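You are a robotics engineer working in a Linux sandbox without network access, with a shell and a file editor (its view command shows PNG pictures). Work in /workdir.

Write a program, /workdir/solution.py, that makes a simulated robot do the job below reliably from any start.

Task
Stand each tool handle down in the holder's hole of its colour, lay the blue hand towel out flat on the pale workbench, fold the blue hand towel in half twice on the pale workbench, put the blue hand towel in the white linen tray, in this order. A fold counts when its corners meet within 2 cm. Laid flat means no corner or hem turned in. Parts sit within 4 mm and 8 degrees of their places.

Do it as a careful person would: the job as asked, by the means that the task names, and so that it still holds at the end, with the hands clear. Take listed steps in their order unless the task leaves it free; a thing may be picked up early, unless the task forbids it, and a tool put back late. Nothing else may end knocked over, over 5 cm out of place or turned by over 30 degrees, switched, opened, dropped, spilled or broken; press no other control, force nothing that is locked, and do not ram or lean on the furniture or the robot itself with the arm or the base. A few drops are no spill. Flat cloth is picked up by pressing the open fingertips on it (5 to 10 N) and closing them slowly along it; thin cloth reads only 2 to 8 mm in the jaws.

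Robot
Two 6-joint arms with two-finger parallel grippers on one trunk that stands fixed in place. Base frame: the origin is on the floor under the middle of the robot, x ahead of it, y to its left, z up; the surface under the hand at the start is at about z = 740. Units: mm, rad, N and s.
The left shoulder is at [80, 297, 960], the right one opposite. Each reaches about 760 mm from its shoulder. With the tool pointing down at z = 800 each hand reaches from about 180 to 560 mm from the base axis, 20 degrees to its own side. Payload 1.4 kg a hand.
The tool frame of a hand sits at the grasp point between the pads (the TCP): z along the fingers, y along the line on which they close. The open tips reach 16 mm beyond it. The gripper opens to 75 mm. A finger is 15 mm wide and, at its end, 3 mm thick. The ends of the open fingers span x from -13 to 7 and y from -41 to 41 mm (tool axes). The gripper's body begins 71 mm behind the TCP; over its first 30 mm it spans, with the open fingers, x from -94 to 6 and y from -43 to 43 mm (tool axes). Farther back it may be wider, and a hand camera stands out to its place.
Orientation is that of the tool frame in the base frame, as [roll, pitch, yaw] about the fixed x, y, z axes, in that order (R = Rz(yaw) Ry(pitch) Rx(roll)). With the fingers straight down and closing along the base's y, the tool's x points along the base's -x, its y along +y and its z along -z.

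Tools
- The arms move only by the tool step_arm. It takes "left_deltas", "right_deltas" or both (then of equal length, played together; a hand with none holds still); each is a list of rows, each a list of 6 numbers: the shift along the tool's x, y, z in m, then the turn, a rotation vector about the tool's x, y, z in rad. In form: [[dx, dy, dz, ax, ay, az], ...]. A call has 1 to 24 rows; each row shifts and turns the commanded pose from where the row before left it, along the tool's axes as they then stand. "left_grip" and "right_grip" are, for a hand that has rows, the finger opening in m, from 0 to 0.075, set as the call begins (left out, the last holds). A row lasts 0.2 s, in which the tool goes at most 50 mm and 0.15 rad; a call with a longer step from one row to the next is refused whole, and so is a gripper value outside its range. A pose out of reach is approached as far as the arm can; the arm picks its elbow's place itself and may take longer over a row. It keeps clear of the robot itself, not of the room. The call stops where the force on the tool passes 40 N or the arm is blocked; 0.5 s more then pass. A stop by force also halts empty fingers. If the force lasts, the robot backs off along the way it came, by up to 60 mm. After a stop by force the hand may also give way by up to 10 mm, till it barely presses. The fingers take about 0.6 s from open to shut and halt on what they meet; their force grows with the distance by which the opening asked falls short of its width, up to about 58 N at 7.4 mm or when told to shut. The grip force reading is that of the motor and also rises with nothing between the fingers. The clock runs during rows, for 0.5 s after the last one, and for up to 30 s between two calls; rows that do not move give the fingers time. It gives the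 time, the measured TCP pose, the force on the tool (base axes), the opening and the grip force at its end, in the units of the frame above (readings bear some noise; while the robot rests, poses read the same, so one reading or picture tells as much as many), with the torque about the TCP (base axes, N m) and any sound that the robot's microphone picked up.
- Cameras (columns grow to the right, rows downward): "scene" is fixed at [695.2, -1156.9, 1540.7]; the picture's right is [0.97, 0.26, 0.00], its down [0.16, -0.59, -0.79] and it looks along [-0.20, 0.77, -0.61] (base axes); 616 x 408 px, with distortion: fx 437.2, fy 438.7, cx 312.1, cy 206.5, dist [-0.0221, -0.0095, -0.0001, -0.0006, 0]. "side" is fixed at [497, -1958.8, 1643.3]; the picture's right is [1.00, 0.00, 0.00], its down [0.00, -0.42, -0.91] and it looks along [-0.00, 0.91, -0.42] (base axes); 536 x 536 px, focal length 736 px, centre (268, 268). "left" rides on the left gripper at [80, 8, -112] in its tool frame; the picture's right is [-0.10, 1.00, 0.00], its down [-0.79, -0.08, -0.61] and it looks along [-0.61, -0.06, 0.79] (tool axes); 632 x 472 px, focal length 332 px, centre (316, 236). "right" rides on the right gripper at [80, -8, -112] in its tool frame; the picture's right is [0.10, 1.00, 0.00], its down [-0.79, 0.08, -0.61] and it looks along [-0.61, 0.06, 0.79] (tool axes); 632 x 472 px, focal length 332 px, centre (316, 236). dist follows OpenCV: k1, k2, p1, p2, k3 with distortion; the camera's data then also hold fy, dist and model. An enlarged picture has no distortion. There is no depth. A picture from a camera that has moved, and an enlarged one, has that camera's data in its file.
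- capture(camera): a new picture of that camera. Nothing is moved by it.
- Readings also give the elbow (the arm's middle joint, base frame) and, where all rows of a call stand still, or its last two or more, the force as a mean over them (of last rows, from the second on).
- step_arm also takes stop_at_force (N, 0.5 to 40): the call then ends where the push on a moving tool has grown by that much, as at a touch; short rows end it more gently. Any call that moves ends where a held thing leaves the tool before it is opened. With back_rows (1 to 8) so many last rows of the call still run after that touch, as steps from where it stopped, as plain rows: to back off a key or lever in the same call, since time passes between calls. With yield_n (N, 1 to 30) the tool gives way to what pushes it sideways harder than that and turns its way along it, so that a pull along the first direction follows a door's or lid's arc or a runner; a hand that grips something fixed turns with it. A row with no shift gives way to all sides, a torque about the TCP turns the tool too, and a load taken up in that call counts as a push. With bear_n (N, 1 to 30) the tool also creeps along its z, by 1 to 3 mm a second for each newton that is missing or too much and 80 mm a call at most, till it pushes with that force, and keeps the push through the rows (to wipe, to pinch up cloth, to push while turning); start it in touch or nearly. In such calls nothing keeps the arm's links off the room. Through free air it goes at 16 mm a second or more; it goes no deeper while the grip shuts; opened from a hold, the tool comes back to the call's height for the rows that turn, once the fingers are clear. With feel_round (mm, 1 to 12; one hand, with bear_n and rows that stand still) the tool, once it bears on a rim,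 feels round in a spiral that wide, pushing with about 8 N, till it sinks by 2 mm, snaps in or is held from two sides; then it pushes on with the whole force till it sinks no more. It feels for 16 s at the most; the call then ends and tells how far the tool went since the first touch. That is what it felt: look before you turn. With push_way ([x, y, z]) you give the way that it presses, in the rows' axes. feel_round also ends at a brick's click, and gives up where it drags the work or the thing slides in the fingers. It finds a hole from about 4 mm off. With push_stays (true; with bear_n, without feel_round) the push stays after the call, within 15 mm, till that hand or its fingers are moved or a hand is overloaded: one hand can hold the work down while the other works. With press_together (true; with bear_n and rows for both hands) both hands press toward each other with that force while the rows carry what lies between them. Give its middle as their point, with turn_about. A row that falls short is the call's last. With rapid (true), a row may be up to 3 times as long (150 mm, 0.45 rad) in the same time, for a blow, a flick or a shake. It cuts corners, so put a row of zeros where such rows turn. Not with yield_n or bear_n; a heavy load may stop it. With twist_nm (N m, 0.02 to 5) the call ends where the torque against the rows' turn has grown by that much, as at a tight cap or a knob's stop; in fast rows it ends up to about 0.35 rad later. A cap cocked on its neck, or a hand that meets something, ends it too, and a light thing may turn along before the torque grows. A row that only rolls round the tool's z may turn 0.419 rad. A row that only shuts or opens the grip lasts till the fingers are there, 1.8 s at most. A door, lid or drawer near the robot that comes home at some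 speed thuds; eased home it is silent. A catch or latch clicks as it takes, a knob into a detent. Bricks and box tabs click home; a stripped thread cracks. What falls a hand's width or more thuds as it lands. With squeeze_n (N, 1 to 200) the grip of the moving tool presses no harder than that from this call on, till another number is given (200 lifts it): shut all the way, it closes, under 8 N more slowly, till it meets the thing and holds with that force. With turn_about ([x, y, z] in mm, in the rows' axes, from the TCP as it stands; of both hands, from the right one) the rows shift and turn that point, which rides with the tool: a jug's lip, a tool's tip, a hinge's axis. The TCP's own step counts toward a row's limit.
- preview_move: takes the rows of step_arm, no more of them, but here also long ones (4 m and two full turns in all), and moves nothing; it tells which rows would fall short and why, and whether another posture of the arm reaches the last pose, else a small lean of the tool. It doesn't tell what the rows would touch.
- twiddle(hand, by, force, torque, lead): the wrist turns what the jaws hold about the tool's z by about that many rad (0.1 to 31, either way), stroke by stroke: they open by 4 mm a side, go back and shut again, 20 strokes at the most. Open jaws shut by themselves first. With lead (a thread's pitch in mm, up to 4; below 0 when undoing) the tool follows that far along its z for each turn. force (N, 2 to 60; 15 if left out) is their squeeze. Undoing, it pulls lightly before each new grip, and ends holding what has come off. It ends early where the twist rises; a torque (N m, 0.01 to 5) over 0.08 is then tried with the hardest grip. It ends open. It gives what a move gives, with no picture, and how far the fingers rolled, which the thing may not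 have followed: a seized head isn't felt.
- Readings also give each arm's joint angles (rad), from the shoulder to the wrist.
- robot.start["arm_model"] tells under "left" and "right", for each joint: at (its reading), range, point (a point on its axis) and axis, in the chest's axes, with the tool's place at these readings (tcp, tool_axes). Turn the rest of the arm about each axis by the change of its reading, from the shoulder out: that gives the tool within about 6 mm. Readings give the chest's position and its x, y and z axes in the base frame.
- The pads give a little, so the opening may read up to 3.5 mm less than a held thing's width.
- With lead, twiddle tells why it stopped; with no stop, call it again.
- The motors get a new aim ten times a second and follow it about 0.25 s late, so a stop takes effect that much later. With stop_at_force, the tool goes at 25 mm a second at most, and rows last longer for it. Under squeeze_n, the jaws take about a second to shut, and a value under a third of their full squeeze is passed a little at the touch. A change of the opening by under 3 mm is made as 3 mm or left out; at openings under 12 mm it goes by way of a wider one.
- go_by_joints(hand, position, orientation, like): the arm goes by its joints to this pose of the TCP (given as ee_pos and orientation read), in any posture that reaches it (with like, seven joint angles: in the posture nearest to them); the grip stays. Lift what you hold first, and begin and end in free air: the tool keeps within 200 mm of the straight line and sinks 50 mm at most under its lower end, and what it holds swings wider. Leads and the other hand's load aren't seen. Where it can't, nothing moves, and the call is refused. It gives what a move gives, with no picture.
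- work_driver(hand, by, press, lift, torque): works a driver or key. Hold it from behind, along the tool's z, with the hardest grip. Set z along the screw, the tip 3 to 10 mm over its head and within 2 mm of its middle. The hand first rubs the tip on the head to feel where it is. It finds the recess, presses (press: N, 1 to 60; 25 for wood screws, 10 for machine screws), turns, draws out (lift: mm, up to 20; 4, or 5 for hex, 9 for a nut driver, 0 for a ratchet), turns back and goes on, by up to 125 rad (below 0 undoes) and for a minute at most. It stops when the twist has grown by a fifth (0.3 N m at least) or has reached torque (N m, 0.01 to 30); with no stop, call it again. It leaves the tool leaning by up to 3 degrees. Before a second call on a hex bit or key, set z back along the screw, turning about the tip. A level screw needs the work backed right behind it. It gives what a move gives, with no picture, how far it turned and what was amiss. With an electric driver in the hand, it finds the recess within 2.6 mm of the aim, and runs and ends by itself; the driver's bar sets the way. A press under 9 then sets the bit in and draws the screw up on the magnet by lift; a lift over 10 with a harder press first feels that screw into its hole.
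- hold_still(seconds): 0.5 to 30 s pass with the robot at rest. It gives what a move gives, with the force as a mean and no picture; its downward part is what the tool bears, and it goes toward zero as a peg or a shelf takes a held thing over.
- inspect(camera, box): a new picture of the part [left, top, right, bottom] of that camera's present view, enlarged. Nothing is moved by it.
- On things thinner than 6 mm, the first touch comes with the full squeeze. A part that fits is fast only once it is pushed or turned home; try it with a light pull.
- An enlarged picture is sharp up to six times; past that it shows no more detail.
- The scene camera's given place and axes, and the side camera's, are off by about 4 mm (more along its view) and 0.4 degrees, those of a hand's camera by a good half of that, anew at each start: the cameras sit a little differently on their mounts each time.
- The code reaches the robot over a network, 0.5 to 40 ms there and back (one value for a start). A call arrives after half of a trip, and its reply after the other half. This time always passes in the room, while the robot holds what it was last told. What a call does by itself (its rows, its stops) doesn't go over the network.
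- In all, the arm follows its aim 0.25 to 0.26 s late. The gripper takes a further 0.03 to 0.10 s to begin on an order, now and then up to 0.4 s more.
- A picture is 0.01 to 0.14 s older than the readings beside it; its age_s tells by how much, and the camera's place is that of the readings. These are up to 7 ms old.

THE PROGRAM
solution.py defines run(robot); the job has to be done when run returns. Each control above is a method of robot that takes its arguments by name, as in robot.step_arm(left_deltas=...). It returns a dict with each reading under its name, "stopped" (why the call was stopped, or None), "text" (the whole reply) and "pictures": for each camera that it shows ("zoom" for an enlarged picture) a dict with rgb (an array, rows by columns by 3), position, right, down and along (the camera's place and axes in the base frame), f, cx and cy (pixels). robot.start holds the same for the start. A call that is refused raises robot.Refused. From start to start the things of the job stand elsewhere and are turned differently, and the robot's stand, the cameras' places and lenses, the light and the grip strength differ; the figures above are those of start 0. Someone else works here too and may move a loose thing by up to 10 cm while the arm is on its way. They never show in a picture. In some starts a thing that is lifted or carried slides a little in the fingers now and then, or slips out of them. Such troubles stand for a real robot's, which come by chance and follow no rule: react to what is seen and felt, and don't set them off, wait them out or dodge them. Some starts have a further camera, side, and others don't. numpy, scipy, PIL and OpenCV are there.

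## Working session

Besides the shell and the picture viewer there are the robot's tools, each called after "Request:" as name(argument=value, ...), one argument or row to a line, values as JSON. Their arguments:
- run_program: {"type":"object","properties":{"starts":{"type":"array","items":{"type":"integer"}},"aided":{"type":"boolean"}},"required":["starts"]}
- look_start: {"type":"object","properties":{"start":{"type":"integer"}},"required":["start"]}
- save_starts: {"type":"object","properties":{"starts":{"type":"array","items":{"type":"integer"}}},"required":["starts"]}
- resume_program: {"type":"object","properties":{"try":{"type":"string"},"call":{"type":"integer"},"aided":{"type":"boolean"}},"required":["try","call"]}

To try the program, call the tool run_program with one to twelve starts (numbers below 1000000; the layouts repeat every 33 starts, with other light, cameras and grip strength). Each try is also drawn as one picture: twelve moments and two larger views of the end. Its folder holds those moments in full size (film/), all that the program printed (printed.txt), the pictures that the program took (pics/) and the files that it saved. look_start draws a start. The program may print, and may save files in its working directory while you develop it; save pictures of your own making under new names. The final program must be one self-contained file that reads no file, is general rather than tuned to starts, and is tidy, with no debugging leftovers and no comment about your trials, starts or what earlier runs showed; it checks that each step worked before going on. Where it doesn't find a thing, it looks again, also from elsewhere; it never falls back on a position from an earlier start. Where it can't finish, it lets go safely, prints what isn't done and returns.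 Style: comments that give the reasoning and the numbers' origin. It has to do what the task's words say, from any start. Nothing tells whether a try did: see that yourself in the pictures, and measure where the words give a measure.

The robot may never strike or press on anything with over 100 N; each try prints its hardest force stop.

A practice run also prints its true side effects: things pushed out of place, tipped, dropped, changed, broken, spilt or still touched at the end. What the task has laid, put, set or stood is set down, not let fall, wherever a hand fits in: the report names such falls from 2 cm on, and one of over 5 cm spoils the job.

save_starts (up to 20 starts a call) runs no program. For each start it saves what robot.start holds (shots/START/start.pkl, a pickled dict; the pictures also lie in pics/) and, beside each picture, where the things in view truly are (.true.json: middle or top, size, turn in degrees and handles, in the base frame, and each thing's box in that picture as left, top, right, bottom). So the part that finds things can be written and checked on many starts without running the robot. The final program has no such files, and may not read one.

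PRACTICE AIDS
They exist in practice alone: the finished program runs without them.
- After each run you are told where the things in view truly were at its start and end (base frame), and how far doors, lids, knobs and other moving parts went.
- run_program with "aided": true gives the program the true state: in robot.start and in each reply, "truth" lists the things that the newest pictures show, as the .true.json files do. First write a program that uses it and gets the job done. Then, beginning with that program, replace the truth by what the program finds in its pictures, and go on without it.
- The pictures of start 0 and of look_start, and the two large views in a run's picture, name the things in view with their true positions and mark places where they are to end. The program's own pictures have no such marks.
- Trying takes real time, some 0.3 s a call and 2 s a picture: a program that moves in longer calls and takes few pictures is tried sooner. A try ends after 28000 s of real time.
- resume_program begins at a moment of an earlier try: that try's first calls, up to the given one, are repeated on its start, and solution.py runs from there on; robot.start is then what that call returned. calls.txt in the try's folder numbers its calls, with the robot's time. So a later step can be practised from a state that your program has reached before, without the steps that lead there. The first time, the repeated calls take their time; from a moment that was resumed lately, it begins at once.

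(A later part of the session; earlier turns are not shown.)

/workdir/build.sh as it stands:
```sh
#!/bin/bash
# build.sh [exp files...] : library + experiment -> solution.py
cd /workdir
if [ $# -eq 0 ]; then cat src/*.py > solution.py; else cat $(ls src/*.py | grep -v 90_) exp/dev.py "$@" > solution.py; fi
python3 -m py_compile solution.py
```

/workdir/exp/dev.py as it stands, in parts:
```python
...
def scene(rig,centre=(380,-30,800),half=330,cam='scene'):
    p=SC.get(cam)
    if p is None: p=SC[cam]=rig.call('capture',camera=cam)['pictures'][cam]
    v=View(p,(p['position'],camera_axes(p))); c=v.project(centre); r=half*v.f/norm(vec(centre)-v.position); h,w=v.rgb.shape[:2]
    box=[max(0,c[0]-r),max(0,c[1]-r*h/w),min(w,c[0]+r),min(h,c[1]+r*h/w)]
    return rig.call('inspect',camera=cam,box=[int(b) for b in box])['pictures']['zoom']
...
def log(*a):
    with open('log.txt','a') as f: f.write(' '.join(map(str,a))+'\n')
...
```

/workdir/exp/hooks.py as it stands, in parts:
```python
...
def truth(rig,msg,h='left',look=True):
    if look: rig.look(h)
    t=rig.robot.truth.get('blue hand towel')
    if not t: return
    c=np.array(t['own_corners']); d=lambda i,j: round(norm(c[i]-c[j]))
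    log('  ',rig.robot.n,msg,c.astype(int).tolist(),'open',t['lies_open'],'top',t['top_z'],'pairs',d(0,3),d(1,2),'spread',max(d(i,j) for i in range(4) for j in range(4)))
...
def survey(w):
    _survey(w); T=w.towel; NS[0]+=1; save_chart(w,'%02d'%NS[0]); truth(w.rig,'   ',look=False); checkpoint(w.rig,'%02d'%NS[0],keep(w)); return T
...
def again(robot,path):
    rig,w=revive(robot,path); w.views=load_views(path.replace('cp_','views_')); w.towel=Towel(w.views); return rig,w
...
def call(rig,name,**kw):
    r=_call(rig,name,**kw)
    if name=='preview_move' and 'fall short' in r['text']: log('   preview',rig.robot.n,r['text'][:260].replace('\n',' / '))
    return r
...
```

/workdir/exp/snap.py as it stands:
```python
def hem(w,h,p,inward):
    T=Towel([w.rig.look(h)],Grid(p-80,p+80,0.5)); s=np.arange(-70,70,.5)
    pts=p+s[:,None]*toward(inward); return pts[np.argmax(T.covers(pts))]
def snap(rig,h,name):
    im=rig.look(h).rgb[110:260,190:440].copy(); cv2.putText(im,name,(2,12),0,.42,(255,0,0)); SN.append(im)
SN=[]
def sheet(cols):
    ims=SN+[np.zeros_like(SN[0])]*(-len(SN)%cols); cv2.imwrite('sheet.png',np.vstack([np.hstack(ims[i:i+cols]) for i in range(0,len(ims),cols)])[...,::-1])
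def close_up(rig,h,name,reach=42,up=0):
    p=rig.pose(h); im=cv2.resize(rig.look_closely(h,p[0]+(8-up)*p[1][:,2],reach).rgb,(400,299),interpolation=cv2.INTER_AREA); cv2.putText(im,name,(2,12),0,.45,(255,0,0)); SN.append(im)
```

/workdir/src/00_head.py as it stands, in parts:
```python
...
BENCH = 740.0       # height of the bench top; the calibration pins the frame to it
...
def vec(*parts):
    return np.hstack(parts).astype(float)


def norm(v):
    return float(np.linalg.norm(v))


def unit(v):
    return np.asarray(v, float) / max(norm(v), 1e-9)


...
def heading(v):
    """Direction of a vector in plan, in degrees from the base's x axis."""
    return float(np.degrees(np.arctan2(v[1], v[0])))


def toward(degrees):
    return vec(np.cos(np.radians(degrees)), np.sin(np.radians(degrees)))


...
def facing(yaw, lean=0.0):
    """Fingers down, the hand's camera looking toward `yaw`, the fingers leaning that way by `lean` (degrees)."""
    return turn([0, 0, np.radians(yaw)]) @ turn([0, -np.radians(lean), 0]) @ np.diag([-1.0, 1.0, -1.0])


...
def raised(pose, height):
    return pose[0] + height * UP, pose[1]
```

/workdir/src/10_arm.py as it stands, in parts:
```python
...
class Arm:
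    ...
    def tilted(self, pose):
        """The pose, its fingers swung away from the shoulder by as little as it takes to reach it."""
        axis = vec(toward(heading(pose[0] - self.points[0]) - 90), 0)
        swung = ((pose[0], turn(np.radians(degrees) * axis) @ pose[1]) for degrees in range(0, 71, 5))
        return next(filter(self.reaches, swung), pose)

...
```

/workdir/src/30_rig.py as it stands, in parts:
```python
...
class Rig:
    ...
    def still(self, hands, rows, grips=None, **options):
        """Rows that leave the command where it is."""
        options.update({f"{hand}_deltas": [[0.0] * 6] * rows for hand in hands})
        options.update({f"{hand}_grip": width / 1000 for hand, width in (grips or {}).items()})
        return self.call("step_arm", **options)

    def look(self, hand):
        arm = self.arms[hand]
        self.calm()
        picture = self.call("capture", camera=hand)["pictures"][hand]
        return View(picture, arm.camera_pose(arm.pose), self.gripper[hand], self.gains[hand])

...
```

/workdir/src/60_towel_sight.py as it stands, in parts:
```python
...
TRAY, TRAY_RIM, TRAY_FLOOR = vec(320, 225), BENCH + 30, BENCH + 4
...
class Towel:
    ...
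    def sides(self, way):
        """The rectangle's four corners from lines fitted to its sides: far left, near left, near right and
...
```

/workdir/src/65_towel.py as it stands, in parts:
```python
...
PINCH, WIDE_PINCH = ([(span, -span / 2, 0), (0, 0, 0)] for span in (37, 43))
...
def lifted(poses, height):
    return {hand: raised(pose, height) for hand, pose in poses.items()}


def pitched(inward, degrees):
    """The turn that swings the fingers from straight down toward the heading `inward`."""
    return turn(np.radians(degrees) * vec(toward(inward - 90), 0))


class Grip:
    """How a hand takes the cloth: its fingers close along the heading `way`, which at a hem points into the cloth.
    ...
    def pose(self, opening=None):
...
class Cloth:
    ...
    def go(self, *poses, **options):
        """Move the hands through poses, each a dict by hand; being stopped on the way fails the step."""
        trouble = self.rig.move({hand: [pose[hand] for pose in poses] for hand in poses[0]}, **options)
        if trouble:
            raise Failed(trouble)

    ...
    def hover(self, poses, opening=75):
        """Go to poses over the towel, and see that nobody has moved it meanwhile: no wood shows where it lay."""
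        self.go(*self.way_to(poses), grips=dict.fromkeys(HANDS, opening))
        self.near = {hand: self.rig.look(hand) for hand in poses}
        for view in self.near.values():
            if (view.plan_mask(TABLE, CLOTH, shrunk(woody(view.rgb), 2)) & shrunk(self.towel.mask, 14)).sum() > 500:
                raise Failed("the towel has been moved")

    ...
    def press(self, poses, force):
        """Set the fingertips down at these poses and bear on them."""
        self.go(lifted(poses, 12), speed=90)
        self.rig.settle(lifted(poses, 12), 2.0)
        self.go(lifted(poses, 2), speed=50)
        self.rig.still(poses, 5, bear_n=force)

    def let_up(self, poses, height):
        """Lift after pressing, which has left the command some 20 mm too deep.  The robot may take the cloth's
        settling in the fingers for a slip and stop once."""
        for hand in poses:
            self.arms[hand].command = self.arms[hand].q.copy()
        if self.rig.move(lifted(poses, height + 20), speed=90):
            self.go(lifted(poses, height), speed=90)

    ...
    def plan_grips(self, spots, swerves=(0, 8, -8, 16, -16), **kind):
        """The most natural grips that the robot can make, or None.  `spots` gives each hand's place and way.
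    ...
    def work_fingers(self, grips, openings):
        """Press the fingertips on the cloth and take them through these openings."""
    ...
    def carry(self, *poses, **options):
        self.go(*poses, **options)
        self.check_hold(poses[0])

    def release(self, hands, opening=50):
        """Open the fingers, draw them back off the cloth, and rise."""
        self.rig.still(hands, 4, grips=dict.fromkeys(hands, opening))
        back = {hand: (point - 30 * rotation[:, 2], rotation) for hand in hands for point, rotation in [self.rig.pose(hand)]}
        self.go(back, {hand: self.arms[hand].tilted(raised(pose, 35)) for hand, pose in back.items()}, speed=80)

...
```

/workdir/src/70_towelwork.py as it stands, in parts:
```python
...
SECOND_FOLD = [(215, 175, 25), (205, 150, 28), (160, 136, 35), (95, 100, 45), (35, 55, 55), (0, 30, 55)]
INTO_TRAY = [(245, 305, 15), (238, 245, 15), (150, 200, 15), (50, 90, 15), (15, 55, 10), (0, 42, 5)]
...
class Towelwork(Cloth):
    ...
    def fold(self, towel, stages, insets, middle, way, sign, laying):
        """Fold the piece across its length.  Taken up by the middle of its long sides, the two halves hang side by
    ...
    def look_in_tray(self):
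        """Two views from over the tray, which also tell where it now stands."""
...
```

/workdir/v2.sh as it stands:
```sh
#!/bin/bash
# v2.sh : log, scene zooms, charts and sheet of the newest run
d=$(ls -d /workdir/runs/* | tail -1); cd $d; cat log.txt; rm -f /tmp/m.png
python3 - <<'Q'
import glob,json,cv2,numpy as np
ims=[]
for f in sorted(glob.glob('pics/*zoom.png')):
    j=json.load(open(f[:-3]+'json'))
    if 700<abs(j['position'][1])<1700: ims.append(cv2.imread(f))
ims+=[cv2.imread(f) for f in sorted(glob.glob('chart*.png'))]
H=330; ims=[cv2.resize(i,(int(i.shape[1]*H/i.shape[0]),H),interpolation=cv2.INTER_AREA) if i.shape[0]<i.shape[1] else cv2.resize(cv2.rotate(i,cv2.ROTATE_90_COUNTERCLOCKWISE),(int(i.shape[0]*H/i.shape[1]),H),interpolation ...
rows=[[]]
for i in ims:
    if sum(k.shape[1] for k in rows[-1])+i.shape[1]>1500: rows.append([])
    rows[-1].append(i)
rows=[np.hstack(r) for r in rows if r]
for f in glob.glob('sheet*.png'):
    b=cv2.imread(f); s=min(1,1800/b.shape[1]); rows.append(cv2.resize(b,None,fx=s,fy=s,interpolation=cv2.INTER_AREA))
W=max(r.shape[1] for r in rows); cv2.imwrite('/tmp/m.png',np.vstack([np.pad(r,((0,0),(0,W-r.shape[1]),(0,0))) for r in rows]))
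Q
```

View /tmp/m.png

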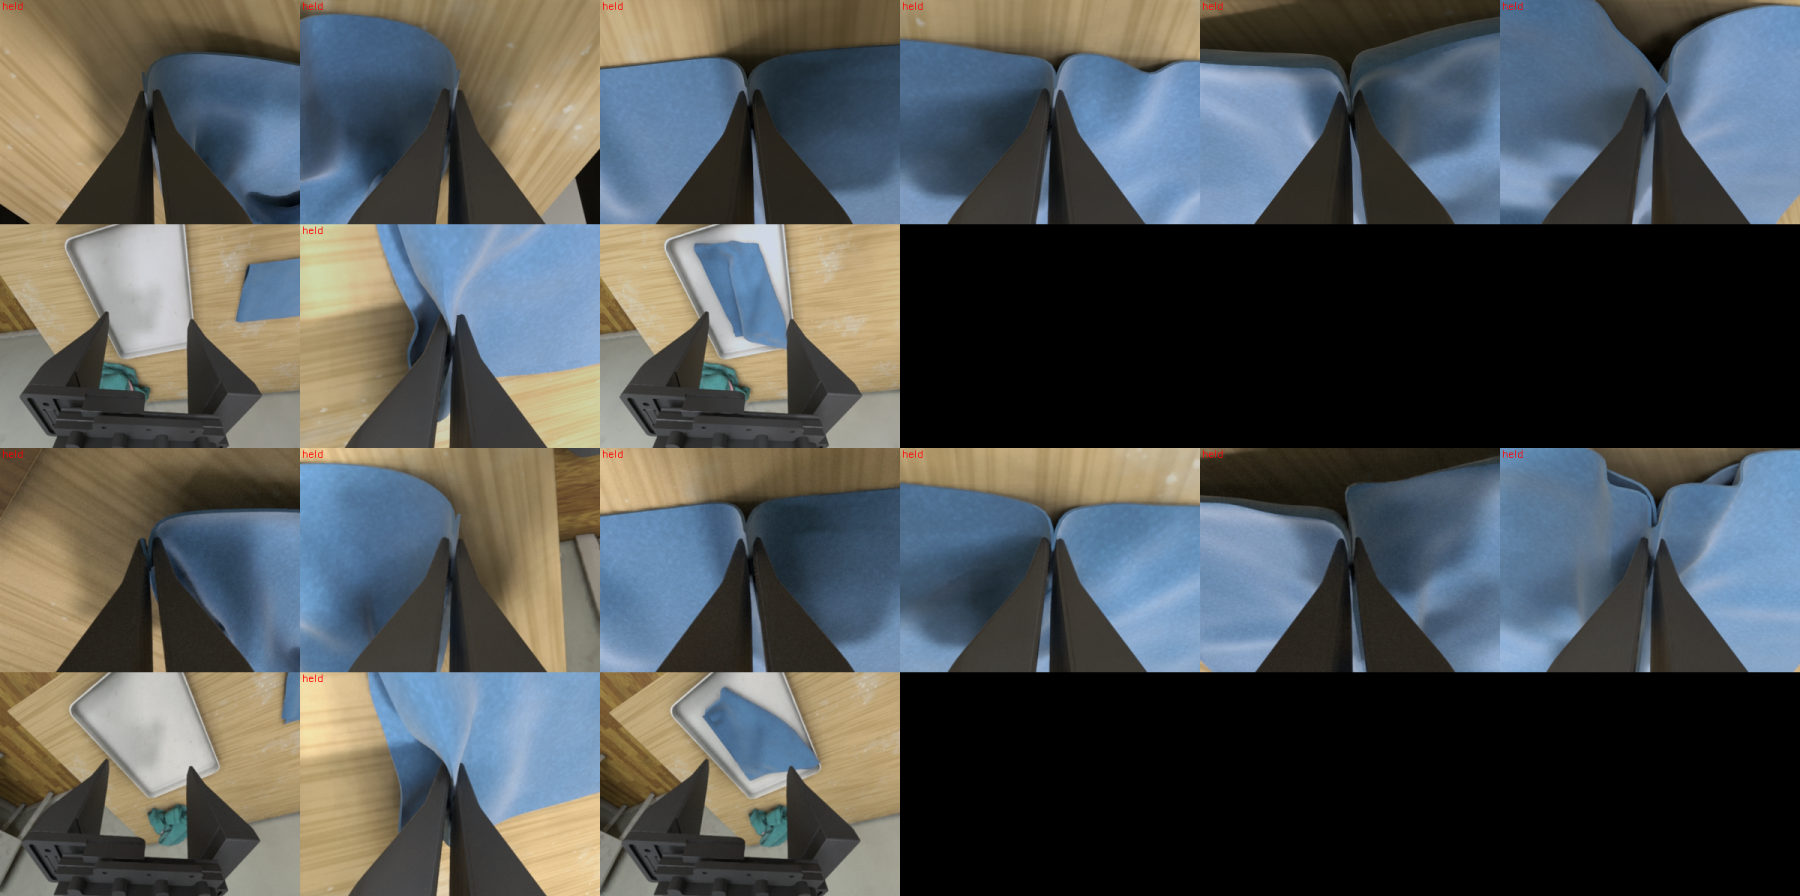

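```bash
cd /workdir && cat > exp/t70.py <<'Q'
def stow2(w,towel,span=72,inside=20,tail=(9,5,0),down=-20):
    rig=w.rig; arm=w.arms['right']
    far_left, near_left, near_right, far_right = towel.sides(0)
    along = (far_left + near_left - far_right - near_right) / 2
    length, way = norm(along), heading(along)
    apex=inside+span/2
    grips = w.plan_grips({"right": ((far_right+near_right)/2 + apex*toward(way), way)}, swerves=(180, 188, 172), stages=[(span,-span/2,0),(0,0,0)])
    grip=grips['right']; log('grip',grip.place,grip.yaw,grip.lean)
    w.hover({"right": raised(grip.pose(), 60)}, 75)
    w.go({'right':raised(grip.pose(),40)},grips={'right':span})
    w.work_fingers(grips,[*range(span,12,-6),*tail])
    close_up(rig,'right','held %.1f'%arm.opening,70); truth(rig,'taken',look=False); log('held',arm.opening)
    hang=length-apex-span/2
    def over(share, z): return {"right": arm.tilted((vec(grip.place + share * hang*toward(way), BENCH + z), facing(way + grip.yaw)))}
    yaw=w.tray.yaw
    end=w.tray.middle+(length/2-hang)*toward(yaw)      # where the fingers come down
    def at(short, z, pitch):
        return {"right": arm.tilted((vec(end+short*toward(yaw), TRAY_FLOOR + z), pitched(yaw, pitch) @ facing(yaw - 90)))}
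    w.carry(over(0.3, 0.6 * hang+16), over(0.7, hang + 95), speed=120)
    truth(rig,'hanging','right'); scene(rig,arm.pose[0]-(0,0,80),200)
    w.carry(at(hang+5,hang+90,10),speed=120)
    rig.call("hold_still", seconds=1.5)
    w.carry(*[at(*s) for s in [(hang,hang+25,10),(0.6*hang,0.85*hang+16,10),(0.25*hang,0.5*hang+16,0),(0,50,down),(0,34,down)]],speed=110)
    truth(rig,'laid','right'); close_up(rig,'right','laid',90); scene(rig,arm.pose[0],150)
    g=Grip(end,yaw,-90,0,[(span,-span-6,0),(0,0,0)])
    w.work_fingers({'right':g},[0,*range(12,span+1,12)])
    close_up(rig,'right','opened',90); truth(rig,'opened',look=False)
    w.look_in_tray(); sheet(6)
def main(robot):
    rig,w=again(robot,'112_start399/cp_06'); w.look_in_tray(); stow2(w,w.towel)
Q
./build.sh exp/snap.py exp/hooks.py exp/t70.py
```

```text
(no output)
```

Request:
resume_program(
  try="112_start399",
  call=190,
  aided=true,
)

```text
start 399: the program ran to its end; ended at 307 s after 61 calls; force stops 0; side effects: none; picture: runs/113_start399/film.png
truly, at the start (base frame, mm): clay tool holder middle [512.0, 290.0, 771.0], turned -90.0 degrees; red round brush middle [252.0, 295.0, 767.0], turned 135.0 degrees; blue flat brush middle [297.0, 296.0, 767.0], turned 135.0 degrees; green loop tool middle [342.0, 293.0, 767.0], turned 134.0 degrees; yellow ball tool middle [387.0, 295.0, 767.0], turned 139.0 degrees; black paddle tool middle [432.0, 294.0, 767.0], turned 137.0 degrees; blue hand towel middle [371.0, -109.0, 757.0], its own corners [[438.0, -85.0, 741.0], [466.0, -171.0, 789.0], [339.0, -223.0, 741.0], [176.0, -31.0, 734.0]], 35% lying open; pale workbench top [532.0, -100.0, 740.0], turned -90.0 degrees; kit tray top [418.0, -390.0, 744.0], turned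 -84.0 degrees; tool rest middle [342.0, 324.0, 757.0], turned -90.0 degrees; tool board middle [387.0, 290.0, 744.0], turned -90.0 degrees
truly, at the end (base frame, mm): clay tool holder middle [512.0, 290.0, 771.0], turned -90.0 degrees; red round brush middle [252.0, 295.0, 767.0], turned 135.0 degrees; blue flat brush middle [297.0, 296.0, 767.0], turned 135.0 degrees; green loop tool middle [342.0, 293.0, 767.0], turned 134.0 degrees; yellow ball tool middle [387.0, 295.0, 767.0], turned 139.0 degrees; black paddle tool middle [432.0, 294.0, 767.0], turned 137.0 degrees; blue hand towel middle [404.0, -367.0, 756.0], its own corners [[419.0, -388.0, 745.0], [332.0, -429.0, 745.0], [281.0, -443.0, 745.0], [404.0, -378.0, 745.0]], 27% lying open; pale workbench top [532.0, -100.0, 740.0], turned -90.0 degrees; kit tray top [418.0, -390.0, 744.0], turned -84.0 degrees; tool rest middle [342.0, 324.0, 757.0], turned -90.0 degrees; tool board middle [387.0, 290.0, 744.0], turned -90.0 degrees; white linen tray middle [418.0, -390.0, 755.0], turned -84.0 degrees; teal t-shirt middle [734.0, -525.0, 770.0], its own corners (two of the hem, then the upper outer ends) [[701.0, -596.0, 741.0], [770.0, -543.0, 747.0], [817.0, -553.0, 741.0], [635.0, -560.0, 741.0]], the middle of its top edge [771.0, -437.0, 742.0], 17% lying open
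```

```bash
cd /workdir && ./v2.sh
```

```text
  tray [ 413.6 -398.9] 5
   195 tray [[512, -141, 743], [517, -141, 744], [514, -151, 741], [511, -146, 742]] open 0.27 top 768.0 pairs 5 11 spread 11
grip [ 443.5 -104.3] 270.0 8
   ! 218 ['stopped in row 2 (right hand): the held thing left the tool; the commanded pose is now the measured one']
   221 taken [[516, -136, 744], [514, -112, 744], [512, -110, 752], [514, -140, 744]] open 0.23 top 790.0 pairs 4 8 spread 31
held 3.6
   224 hanging [[377, -43, 761], [513, -4, 920], [514, -11, 935], [373, -38, 767]] open 0.09 top 969.0 pairs 9 17 spread 224
   231 laid [[476, -375, 745], [408, -443, 745], [377, -452, 746], [462, -364, 745]] open 0.24 top 794.0 pairs 18 32 spread 125
   246 opened [[422, -390, 745], [342, -434, 745], [282, -457, 745], [406, -380, 745]] open 0.28 top 786.0 pairs 19 64 spread 155
  tray [ 413.6 -398.9] 5
   251 tray [[419, -388, 745], [332, -429, 745], [281, -443, 745], [404, -378, 745]] open 0.27 top 788.0 pairs 18 53 spread 149
```

View /tmp/m.png

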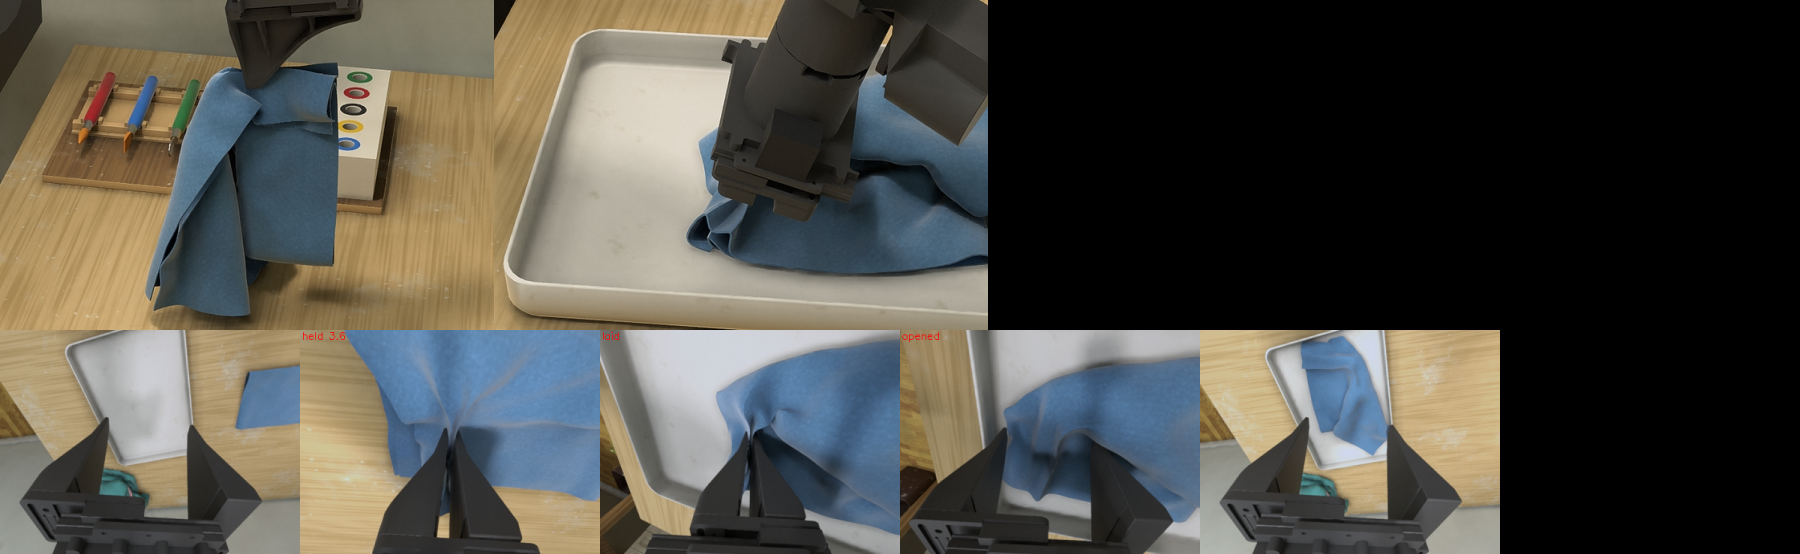

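```bash
cd /workdir && cat > exp/t71.py <<'Q'
def C(rig): rig.look('right'); return np.array(rig.robot.truth['blue hand towel']['own_corners'])
def probe(w,place,way,span,force,ops,rows=3,yaw=270,**kw):
    rig=w.rig; h='right'; g=Grip(place,way,yaw,0,[(span,-span/2,0),(0,0,0)]); P={h:g.pose()}
    w.go(lifted(P,30),grips={h:span}); w.press(P,force); c0=C(rig)
    for o in ops: rig.still([h],rows,grips={h:o},bear_n=force,**kw)
    d=(C(rig)-c0)[:,:2]@toward(way); log('  probe',span,force,ops,kw,'opening',rig.arms[h].opening,'z',rig.pose(h)[0][2].round(1),'F',rig.arms[h].force,'follow (top..bottom)',d[[2,1,0,3]].round())
    close_up(rig,h,'%d %d'%(span,force),60); sheet(6)
    for o in (span/2,span): rig.still([h],3,grips={h:o},bear_n=force,squeeze_n=200)
    w.let_up(P,20); d=(C(rig)-c0)[:,:2]@toward(way); log('      after',d[[2,1,0,3]].round())
def main(robot):
    rig,w=again(robot,'112_start399/cp_06')
    fl,nl,nr,fr=w.towel.sides(0); way=heading(fl+nl-fr-nr); place=fr+35*unit(nr-fr)+52*toward(way)
    w.hover({'right':(vec(place,820),facing(way-90,0))},60)
    probe(w,place,way,60,22,range(54,20,-6))
    probe(w,place,way,60,14,[24],rows=15,squeeze_n=7)
    probe(w,place,way,60,3,range(54,20,-6))
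Q
./build.sh exp/snap.py exp/hooks.py exp/t71.py
```

```text
(no output)
```

Request:
resume_program(
  try="112_start399",
  call=190,
  aided=true,
)

```text
start 399: the program ran to its end; ended at 284 s after 55 calls; force stops 0; side effects: none; picture: runs/114_start399/film.png
truly, at the start (base frame, mm): clay tool holder middle [512.0, 290.0, 771.0], turned -90.0 degrees; red round brush middle [252.0, 295.0, 767.0], turned 135.0 degrees; blue flat brush middle [297.0, 296.0, 767.0], turned 135.0 degrees; green loop tool middle [342.0, 293.0, 767.0], turned 134.0 degrees; yellow ball tool middle [387.0, 295.0, 767.0], turned 139.0 degrees; black paddle tool middle [432.0, 294.0, 767.0], turned 137.0 degrees; blue hand towel middle [371.0, -109.0, 757.0], its own corners [[438.0, -85.0, 741.0], [466.0, -171.0, 789.0], [339.0, -223.0, 741.0], [176.0, -31.0, 734.0]], 35% lying open; pale workbench top [532.0, -100.0, 740.0], turned -90.0 degrees; kit tray top [418.0, -390.0, 744.0], turned -84.0 degrees; tool rest middle [342.0, 324.0, 757.0], turned -90.0 degrees; tool board middle [387.0, 290.0, 744.0], turned -90.0 degrees
truly, at the end (base frame, mm): clay tool holder middle [512.0, 290.0, 771.0], turned -90.0 degrees; red round brush middle [252.0, 295.0, 767.0], turned 135.0 degrees; blue flat brush middle [297.0, 296.0, 767.0], turned 135.0 degrees; green loop tool middle [342.0, 293.0, 767.0], turned 134.0 degrees; yellow ball tool middle [387.0, 295.0, 767.0], turned 139.0 degrees; black paddle tool middle [432.0, 294.0, 767.0], turned 137.0 degrees; blue hand towel middle [447.0, -14.0, 745.0], its own corners [[527.0, -111.0, 743.0], [529.0, -112.0, 747.0], [525.0, -115.0, 742.0], [518.0, -110.0, 741.0]], 26% lying open;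 pale workbench top [532.0, -100.0, 740.0], turned -90.0 degrees; kit tray top [418.0, -390.0, 744.0], turned -84.0 degrees; tool rest middle [342.0, 324.0, 757.0], turned -90.0 degrees; tool board middle [387.0, 290.0, 744.0], turned -90.0 degrees; white linen tray middle [418.0, -390.0, 755.0], turned -84.0 degrees; shirt board middle [641.0, -400.0, 504.0], turned -90.0 degrees
```

```bash
cd /workdir && ./v2.sh
```

```text
  probe 60 22 range(54, 20, -6) {} opening 24.0 z 757.2 F [-2.8 -2.8 22.5] follow (top..bottom) [21. 12. 10. 11.]
      after [15.  6.  3.  4.]
  probe 60 14 [24] {'squeeze_n': 7} opening 25.2 z 758.7 F [-5.3 -3.2 15.4] follow (top..bottom) [11.  8.  5.  6.]
      after [ 5. 13.  9. 11.]
  probe 60 3 range(54, 20, -6) {} opening 23.7 z 760.6 F [-1.  -0.4  5.8] follow (top..bottom) [17.  6.  8.  9.]
      after [10.  0.  2.  4.]
```

View /tmp/m.png

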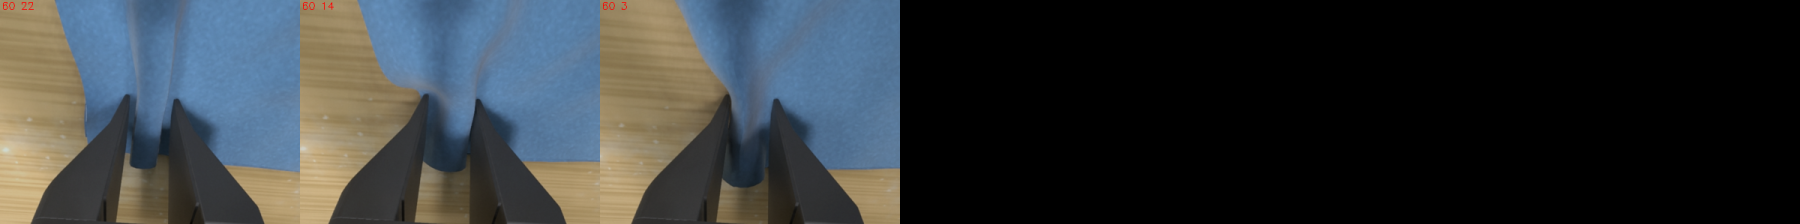

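```bash
cd /workdir && cat > exp/t72.py <<'Q'
def stow3(w,towel,side,stages,force,aside=0,step=6):
    global PRESS
    rig=w.rig; arm=w.arms['right']
    fl,nl,nr,fr = towel.sides(0)
    ends={'hems':(fr+nr)/2,'fold1':(fl+nl)/2,'fold2':(nl+nr)/2}
    mid=(fl+nl+nr+fr)/4; along=2*(mid-ends[side]); length,way=norm(along),heading(along)
    grips = w.plan_grips({"right": (ends[side]+vec(aside,0), way)}, swerves={'hems':(180,),'fold1':(0,),'fold2':(0,)}[side], stages=stages)
    grip=grips['right']; log('grip',side,grip.place,round(way),grip.yaw,grip.lean,stages,force)
    w.hover({"right": raised(grip.pose(), 60)}, 75); span=stages[0][0]
    w.go({'right':raised(grip.pose(),40)},grips={'right':span})
    PRESS=force
    w.work_fingers(grips,[*range(span,12,-step),0])
    close_up(rig,'right','held %.1f'%arm.opening,50); truth(rig,'taken',look=False); log('held',arm.opening); sheet(6)
    def over(share, z): return {"right": arm.tilted((vec(grip.place + share * along, BENCH + z), facing(way + grip.yaw)))}
    yaw=w.tray.yaw+(90 if side=='fold2' else 0)
    def at(short, z, pitch):
        place = w.tray.middle + (short*length/236 - length / 2 + 14) * toward(yaw)
        return {"right": arm.tilted((vec(place, TRAY_FLOOR + 42+(z-42)*length/236), pitched(yaw, pitch) @ facing(yaw - 90)))}
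    w.carry(over(0.2, 0.5 * length), over(0.5, length + 75), speed=120)
    truth(rig,'hanging','right'); scene(rig,arm.pose[0]-(0,0,110),220)
    w.carry(at(*INTO_TRAY[0]),speed=120)
    rig.call("hold_still", seconds=1.5)
    w.carry(*[at(*s) for s in INTO_TRAY[1:]],speed=110)
    close_up(rig,'right','laid',90); truth(rig,'laid',look=False)
    w.release(['right'],40)
    w.look_in_tray(); scene(rig,vec(w.tray.middle,760),190); sheet(6)
Q
cat > exp/m.py <<'Q'
def main(robot):
    rig,w=again(robot,'112_start399/cp_06'); stow3(w,w.towel,'fold1',[(52,-6,4),(34,9,6),(16,18,9),(0,26,9)],15)
Q
./build.sh exp/snap.py exp/hooks.py exp/t72.py exp/m.py
```

```text
(no output)
```

Request:
resume_program(
  try="112_start399",
  call=190,
  aided=true,
)

```text
start 399: the program ran to its end; ended at 282 s after 36 calls; force stops 0; side effects: none; picture: runs/115_start399/film.png
truly, at the start (base frame, mm): clay tool holder middle [512.0, 290.0, 771.0], turned -90.0 degrees; red round brush middle [252.0, 295.0, 767.0], turned 135.0 degrees; blue flat brush middle [297.0, 296.0, 767.0], turned 135.0 degrees; green loop tool middle [342.0, 293.0, 767.0], turned 134.0 degrees; yellow ball tool middle [387.0, 295.0, 767.0], turned 139.0 degrees; black paddle tool middle [432.0, 294.0, 767.0], turned 137.0 degrees; blue hand towel middle [371.0, -109.0, 757.0], its own corners [[438.0, -85.0, 741.0], [466.0, -171.0, 789.0], [339.0, -223.0, 741.0], [176.0, -31.0, 734.0]], 35% lying open; pale workbench top [532.0, -100.0, 740.0], turned -90.0 degrees; kit tray top [418.0, -390.0, 744.0], turned -84.0 degrees; tool rest middle [342.0, 324.0, 757.0], turned -90.0 degrees; tool board middle [387.0, 290.0, 744.0], turned -90.0 degrees
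truly, at the end (base frame, mm): clay tool holder middle [512.0, 290.0, 771.0], turned -90.0 degrees; red round brush middle [252.0, 295.0, 767.0], turned 135.0 degrees; blue flat brush middle [297.0, 296.0, 767.0], turned 135.0 degrees; green loop tool middle [342.0, 293.0, 767.0], turned 134.0 degrees; yellow ball tool middle [387.0, 295.0, 767.0], turned 139.0 degrees; black paddle tool middle [432.0, 294.0, 767.0], turned 137.0 degrees; blue hand towel middle [389.0, -371.0, 751.0], its own corners [[518.0, -417.0, 745.0], [486.0, -433.0, 757.0], [486.0, -437.0, 746.0], [533.0, -354.0, 745.0]], 29% lying open; pale workbench top [532.0, -100.0, 740.0], turned -90.0 degrees; kit tray top [418.0, -390.0, 744.0], turned -84.0 degrees; tool rest middle [342.0, 324.0, 757.0], turned -90.0 degrees; tool board middle [387.0, 290.0, 744.0], turned -90.0 degrees; white linen tray middle [418.0, -390.0, 755.0], turned -84.0 degrees; teal t-shirt middle [734.0, -525.0, 770.0], its own corners (two of the hem, then the upper outer ends) [[701.0, -596.0, 741.0], [770.0, -543.0, 747.0], [817.0, -553.0, 741.0], [635.0, -560.0, 741.0]], the middle of its top edge [771.0, -437.0, 742.0], 17% lying open
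```

```bash
cd /workdir && ./v2.sh
```

```text
grip fold1 [447.2  80.3] -91 90.0 18 [(52, -6, 4), (34, 9, 6), (16, 18, 9), (0, 26, 9)] 15
   208 taken [[514, -126, 742], [518, -126, 743], [518, -130, 742], [512, -132, 741]] open 0.22 top 787.0 pairs 6 4 spread 9
held 3.9
   211 hanging [[539, -18, 828], [526, -23, 826], [533, -21, 829], [508, -21, 802]] open 0.06 top 1060.0 pairs 41 8 spread 41
   218 laid [[517, -419, 747], [485, -434, 758], [486, -437, 746], [535, -354, 745]] open 0.24 top 820.0 pairs 67 12 spread 96
  tray [ 413.7 -398.7] 5
   225 tray [[518, -417, 745], [486, -433, 757], [486, -437, 746], [533, -354, 745]] open 0.29 top 772.0 pairs 65 12 spread 95
```

View /tmp/m.png

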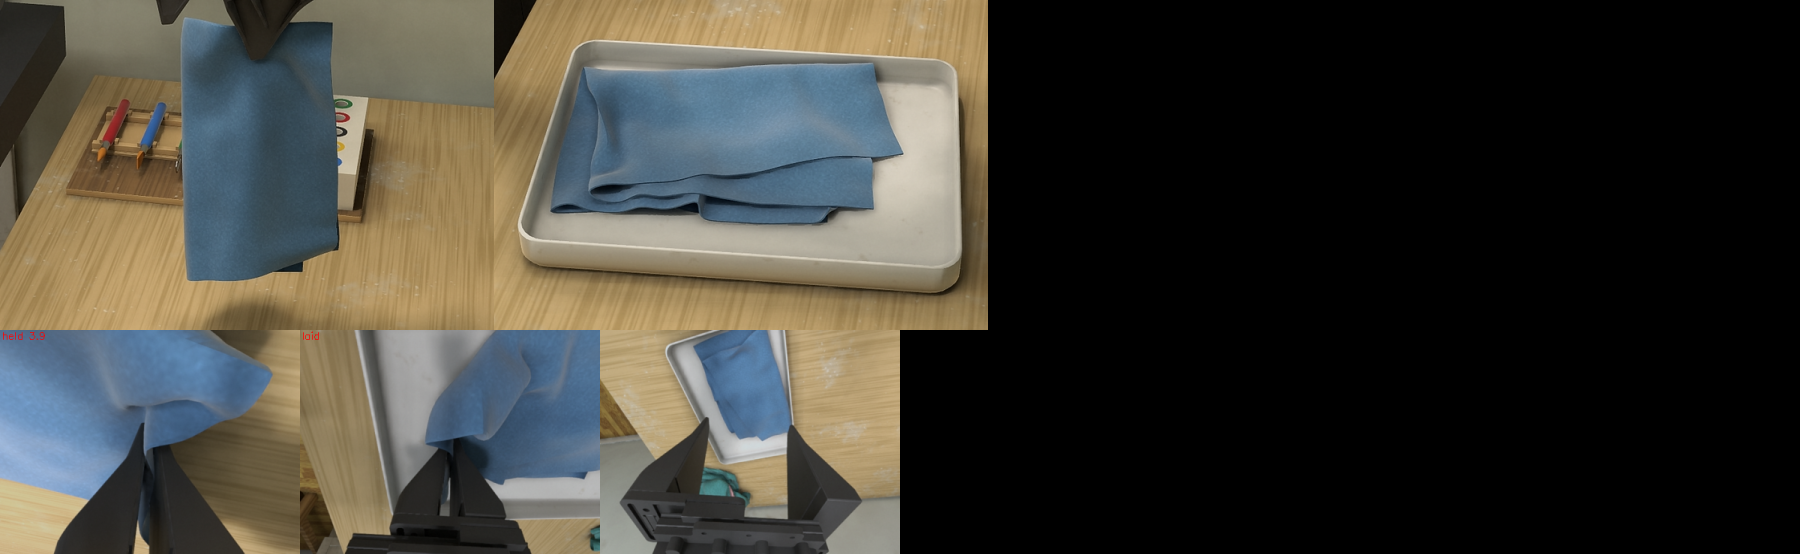

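```bash
cd /workdir && cat > exp/m.py <<'Q'
def main(robot):
    rig,w=again(robot,'112_start399/cp_06'); stow3(w,w.towel,'hems',[(52,-6,4),(34,9,6),(16,18,9),(0,26,9)],15,aside=12)
Q
./build.sh exp/snap.py exp/hooks.py exp/t72.py exp/m.py
```

```text
(no output)
```

Request:
resume_program(
  try="112_start399",
  call=190,
  aided=true,
)

```text
start 399: the program ran to its end; ended at 276 s after 34 calls; force stops 0; side effects: none; picture: runs/116_start399/film.png
truly, at the start (base frame, mm): clay tool holder middle [512.0, 290.0, 771.0], turned -90.0 degrees; red round brush middle [252.0, 295.0, 767.0], turned 135.0 degrees; blue flat brush middle [297.0, 296.0, 767.0], turned 135.0 degrees; green loop tool middle [342.0, 293.0, 767.0], turned 134.0 degrees; yellow ball tool middle [387.0, 295.0, 767.0], turned 139.0 degrees; black paddle tool middle [432.0, 294.0, 767.0], turned 137.0 degrees; blue hand towel middle [371.0, -109.0, 757.0], its own corners [[438.0, -85.0, 741.0], [466.0, -171.0, 789.0], [339.0, -223.0, 741.0], [176.0, -31.0, 734.0]], 35% lying open; pale workbench top [532.0, -100.0, 740.0], turned -90.0 degrees; kit tray top [418.0, -390.0, 744.0], turned -84.0 degrees; tool rest middle [342.0, 324.0, 757.0], turned -90.0 degrees; tool board middle [387.0, 290.0, 744.0], turned -90.0 degrees
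truly, at the end (base frame, mm): clay tool holder middle [512.0, 290.0, 771.0], turned -90.0 degrees; red round brush middle [252.0, 295.0, 767.0], turned 135.0 degrees; blue flat brush middle [297.0, 296.0, 767.0], turned 135.0 degrees; green loop tool middle [342.0, 293.0, 767.0], turned 134.0 degrees; yellow ball tool middle [387.0, 295.0, 767.0], turned 139.0 degrees; black paddle tool middle [432.0, 294.0, 767.0], turned 137.0 degrees; blue hand towel middle [403.0, -372.0, 750.0], its own corners [[303.0, -452.0, 746.0], [299.0, -453.0, 747.0], [297.0, -451.0, 745.0], [303.0, -450.0, 745.0]], 26% lying open; pale workbench top [532.0, -100.0, 740.0], turned -90.0 degrees; kit tray top [418.0, -390.0, 744.0], turned -84.0 degrees; tool rest middle [342.0, 324.0, 757.0], turned -90.0 degrees; tool board middle [387.0, 290.0, 744.0], turned -90.0 degrees; white linen tray middle [418.0, -390.0, 755.0], turned -84.0 degrees; teal t-shirt middle [734.0, -525.0, 770.0], its own corners (two of the hem, then the upper outer ends) [[701.0, -596.0, 741.0], [770.0, -543.0, 747.0], [817.0, -553.0, 741.0], [635.0, -560.0, 741.0]], the middle of its top edge [771.0, -437.0, 742.0], 17% lying open
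```

```bash
cd /workdir && ./v2.sh
```

```text
grip hems [ 454.4 -160.3] 89 270.0 8 [(52, -6, 4), (34, 9, 6), (16, 18, 9), (0, 26, 9)] 15
   ! 198 ['stopped in row 3 (right hand): the held thing left the tool; the commanded pose is now the measured one']
   206 taken [[507, -145, 753], [510, -147, 755], [507, -148, 747], [506, -146, 747]] open 0.25 top 770.0 pairs 6 9 spread 9
held 10.2
   209 hanging [[507, -40, 1033], [508, -40, 1035], [504, -43, 1040], [507, -40, 1029]] open 0.08 top 1054.0 pairs 4 7 spread 12
   216 laid [[315, -446, 755], [314, -445, 756], [317, -448, 768], [316, -445, 750]] open 0.24 top 788.0 pairs 5 13 spread 18
  tray [ 413.  -398.2] 5
   223 tray [[303, -452, 746], [299, -453, 747], [297, -451, 745], [303, -450, 745]] open 0.26 top 770.0 pairs 2 3 spread 6
```

View /tmp/m.png

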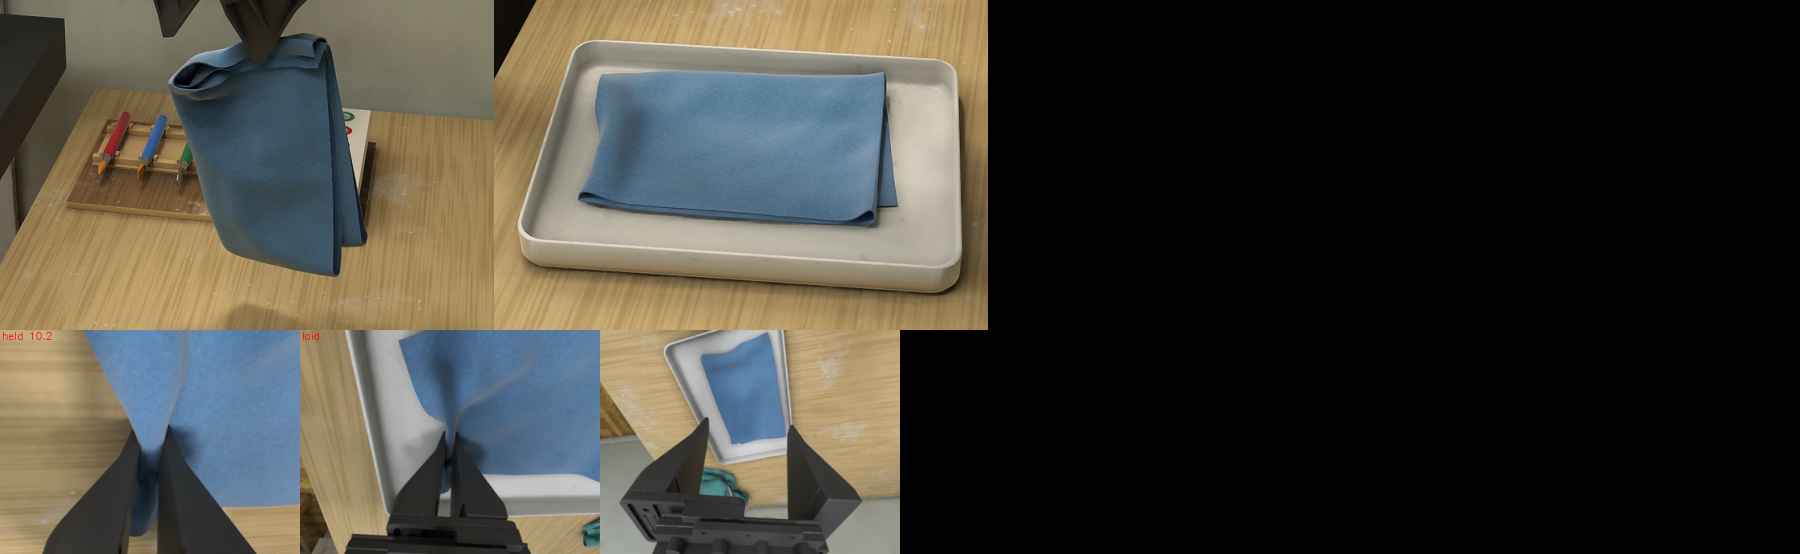

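```bash
cd /workdir && tail -16 runs/112_start404/log.txt | cut -c1-200; tail -14 runs/112_start405/log.txt | cut -c1-200 | head -8; cat > exp/t73.py <<'Q'
def fold2(w,span,force,insets=(18,23)):
    global PRESS,WIDE_PINCH
    PRESS=force; WIDE_PINCH=[(span,-span/2,0),(0,0,0)]
    log('fold2',span,force)
    w.fold(w.towel, WIDE_PINCH, insets, vec(435, w.y - 20), 0, 1, SECOND_FOLD); w.survey()
Q
cat > exp/m.py <<'Q'
def main(robot):
    rig,w=again(robot,'112_start404/cp_06'); fold2(w,60,10)
Q
./build.sh exp/snap.py exp/hooks.py exp/t73.py exp/m.py
```

```text
PRINT lopsided [9, -2]
  held [2.2, 2.5]
   190 taken [[268, -91, 741], [498, -220, 741], [468, -228, 741], [270, -111, 741]] open 0.46 top 794.0 pairs 20 31 spread 264
   07 205 open 0.35 top 775.0 rect [472.  -61.6] 86 [279.5 193. ] stray 51 area 46869.0 edges [163, 205, 7, 205]
   205     [[448, -4, 741], [609, -27, 741], [508, -205, 741], [512, -199, 743]] open 0.35 top 775.0 pairs 205 205 spread 210
CHECKPOINT 07 call 205 clock 269.7
  take [(array([368.,  11.]), -10, -90.0, 8), (array([ 363., -182.]), -3, 90.0, 13)]
  held [2.2, 2.5]
   221 taken [[444, -5, 741], [600, -15, 741], [466, -210, 741], [481, -206, 746]] open 0.34 top 777.0 pairs 204 237 spread 237
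   ! 226 ['right hand out of reach, approached as far as the arm can: row 17 (row 17: the arm would meet the other arm; short by 4.0 mm and 0.017 rad)']
PRINT the towel: out of reach
   08 238 open 0.34 top 783.0 rect [352.8 -30. ] 86 [295.5 210.8] stray 70 area 44520.0 edges [116, 305, 12, 195]
   238     [[395, 20, 741], [474, 105, 741], [375, -183, 741], [381, -174, 745]] open 0.34 top 783.0 pairs 195 305 spread 305
CHECKPOINT 08 call 238 clock 313.7
PRINT the towel: no short hem lies free
PRINT EXC RuntimeError('enough') [('main', 1881), ('run', 1640), ('s2', 1877)]
  held [2.7, 3.3]
   182 taken [[274, -106, 741], [494, -223, 741], [469, -221, 741], [279, -112, 741]] open 0.43 top 793.0 pairs 8 25 spread 249
   06 197 open 0.27 top 762.0 rect [439.4 -89. ] 90 [241.5 153.4] stray 8 area 37033.0 edges [4, 18, 11, 10]
   197     [[520, -195, 741], [520, -199, 743], [503, -206, 743], [511, -198, 742]] open 0.27 top 762.0 pairs 10 18 spread 20
CHECKPOINT 06 call 197 clock 264.0
  tray [ 420.9 -491.4] 7
   202 tray [[520, -195, 741], [520, -199, 743], [503, -206, 743], [511, -198, 742]] open 0.27 top 762.0 pairs 10 18 spread 20
  take [(array([ 465., -210.]), 90, 270.0, 8)]
```

Request:
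resume_program(
  try="112_start404",
  call=164,
  aided=true,
)

```text
start 404: the program ran to its end; ended at 266 s after 41 calls; force stops 0; side effects: none; picture: runs/117_start404/film.png
truly, at the start (base frame, mm): clay tool holder middle [512.0, 240.0, 771.0], turned -90.0 degrees; red round brush middle [252.0, 245.0, 767.0], turned 135.0 degrees; blue flat brush middle [297.0, 246.0, 767.0], turned 135.0 degrees; green loop tool middle [342.0, 243.0, 767.0], turned 134.0 degrees; yellow ball tool middle [387.0, 245.0, 767.0], turned 139.0 degrees; black paddle tool middle [432.0, 244.0, 767.0], turned 137.0 degrees; blue hand towel middle [371.0, -158.0, 757.0], its own corners [[438.0, -135.0, 741.0], [466.0, -221.0, 789.0], [339.0, -273.0, 741.0], [176.0, -81.0, 734.0]], 35% lying open; pale workbench top [532.0, -150.0, 740.0], turned -90.0 degrees; kit tray top [407.0, -575.0, 744.0], turned -104.0 degrees; tool rest middle [342.0, 274.0, 757.0], turned -90.0 degrees; tool board middle [387.0, 240.0, 744.0], turned -90.0 degrees
truly, at the end (base frame, mm): clay tool holder middle [512.0, 240.0, 771.0], turned -90.0 degrees; red round brush middle [252.0, 245.0, 767.0], turned 135.0 degrees; blue flat brush middle [297.0, 246.0, 767.0], turned 135.0 degrees; green loop tool middle [342.0, 243.0, 767.0], turned 134.0 degrees; yellow ball tool middle [387.0, 245.0, 767.0], turned 139.0 degrees; black paddle tool middle [432.0, 244.0, 767.0], turned 137.0 degrees; blue hand towel middle [442.0, -79.0, 746.0], its own corners [[529.0, -180.0, 741.0], [500.0, -191.0, 745.0], [498.0, -201.0, 742.0], [513.0, -194.0, 748.0]], 27% lying open; pale workbench top [532.0, -150.0, 740.0], turned -90.0 degrees; kit tray top [407.0,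 -575.0, 744.0], turned -104.0 degrees; tool board middle [387.0, 240.0, 744.0], turned -90.0 degrees; tool rest middle [342.0, 274.0, 757.0], turned -90.0 degrees
```

```bash
cd /workdir && ./v2.sh
```

```text
fold2 60 10
  take [(array([485.,  24.]), -29, -90.0, 13), (array([ 390., -145.]), -29, 90.0, 13)]
   ! 182 ['stopped in row 1 (right hand): the held thing left the tool; the commanded pose is now the measured one']
PRINT lopsided [-4, -17]
  held [2.8, 3.7]
   190 taken [[275, -94, 741], [476, -213, 741], [472, -222, 741], [274, -107, 741]] open 0.41 top 795.0 pairs 13 10 spread 235
   01 205 open 0.27 top 775.0 rect [444.4 -77. ] -86 [237.2 155.8] stray 27 area 35752.0 edges [31, 11, 18, 22]
   205     [[529, -180, 741], [500, -191, 745], [498, -201, 742], [513, -194, 748]] open 0.27 top 775.0 pairs 22 11 spread 37
CHECKPOINT 01 call 205 clock 266.3
```

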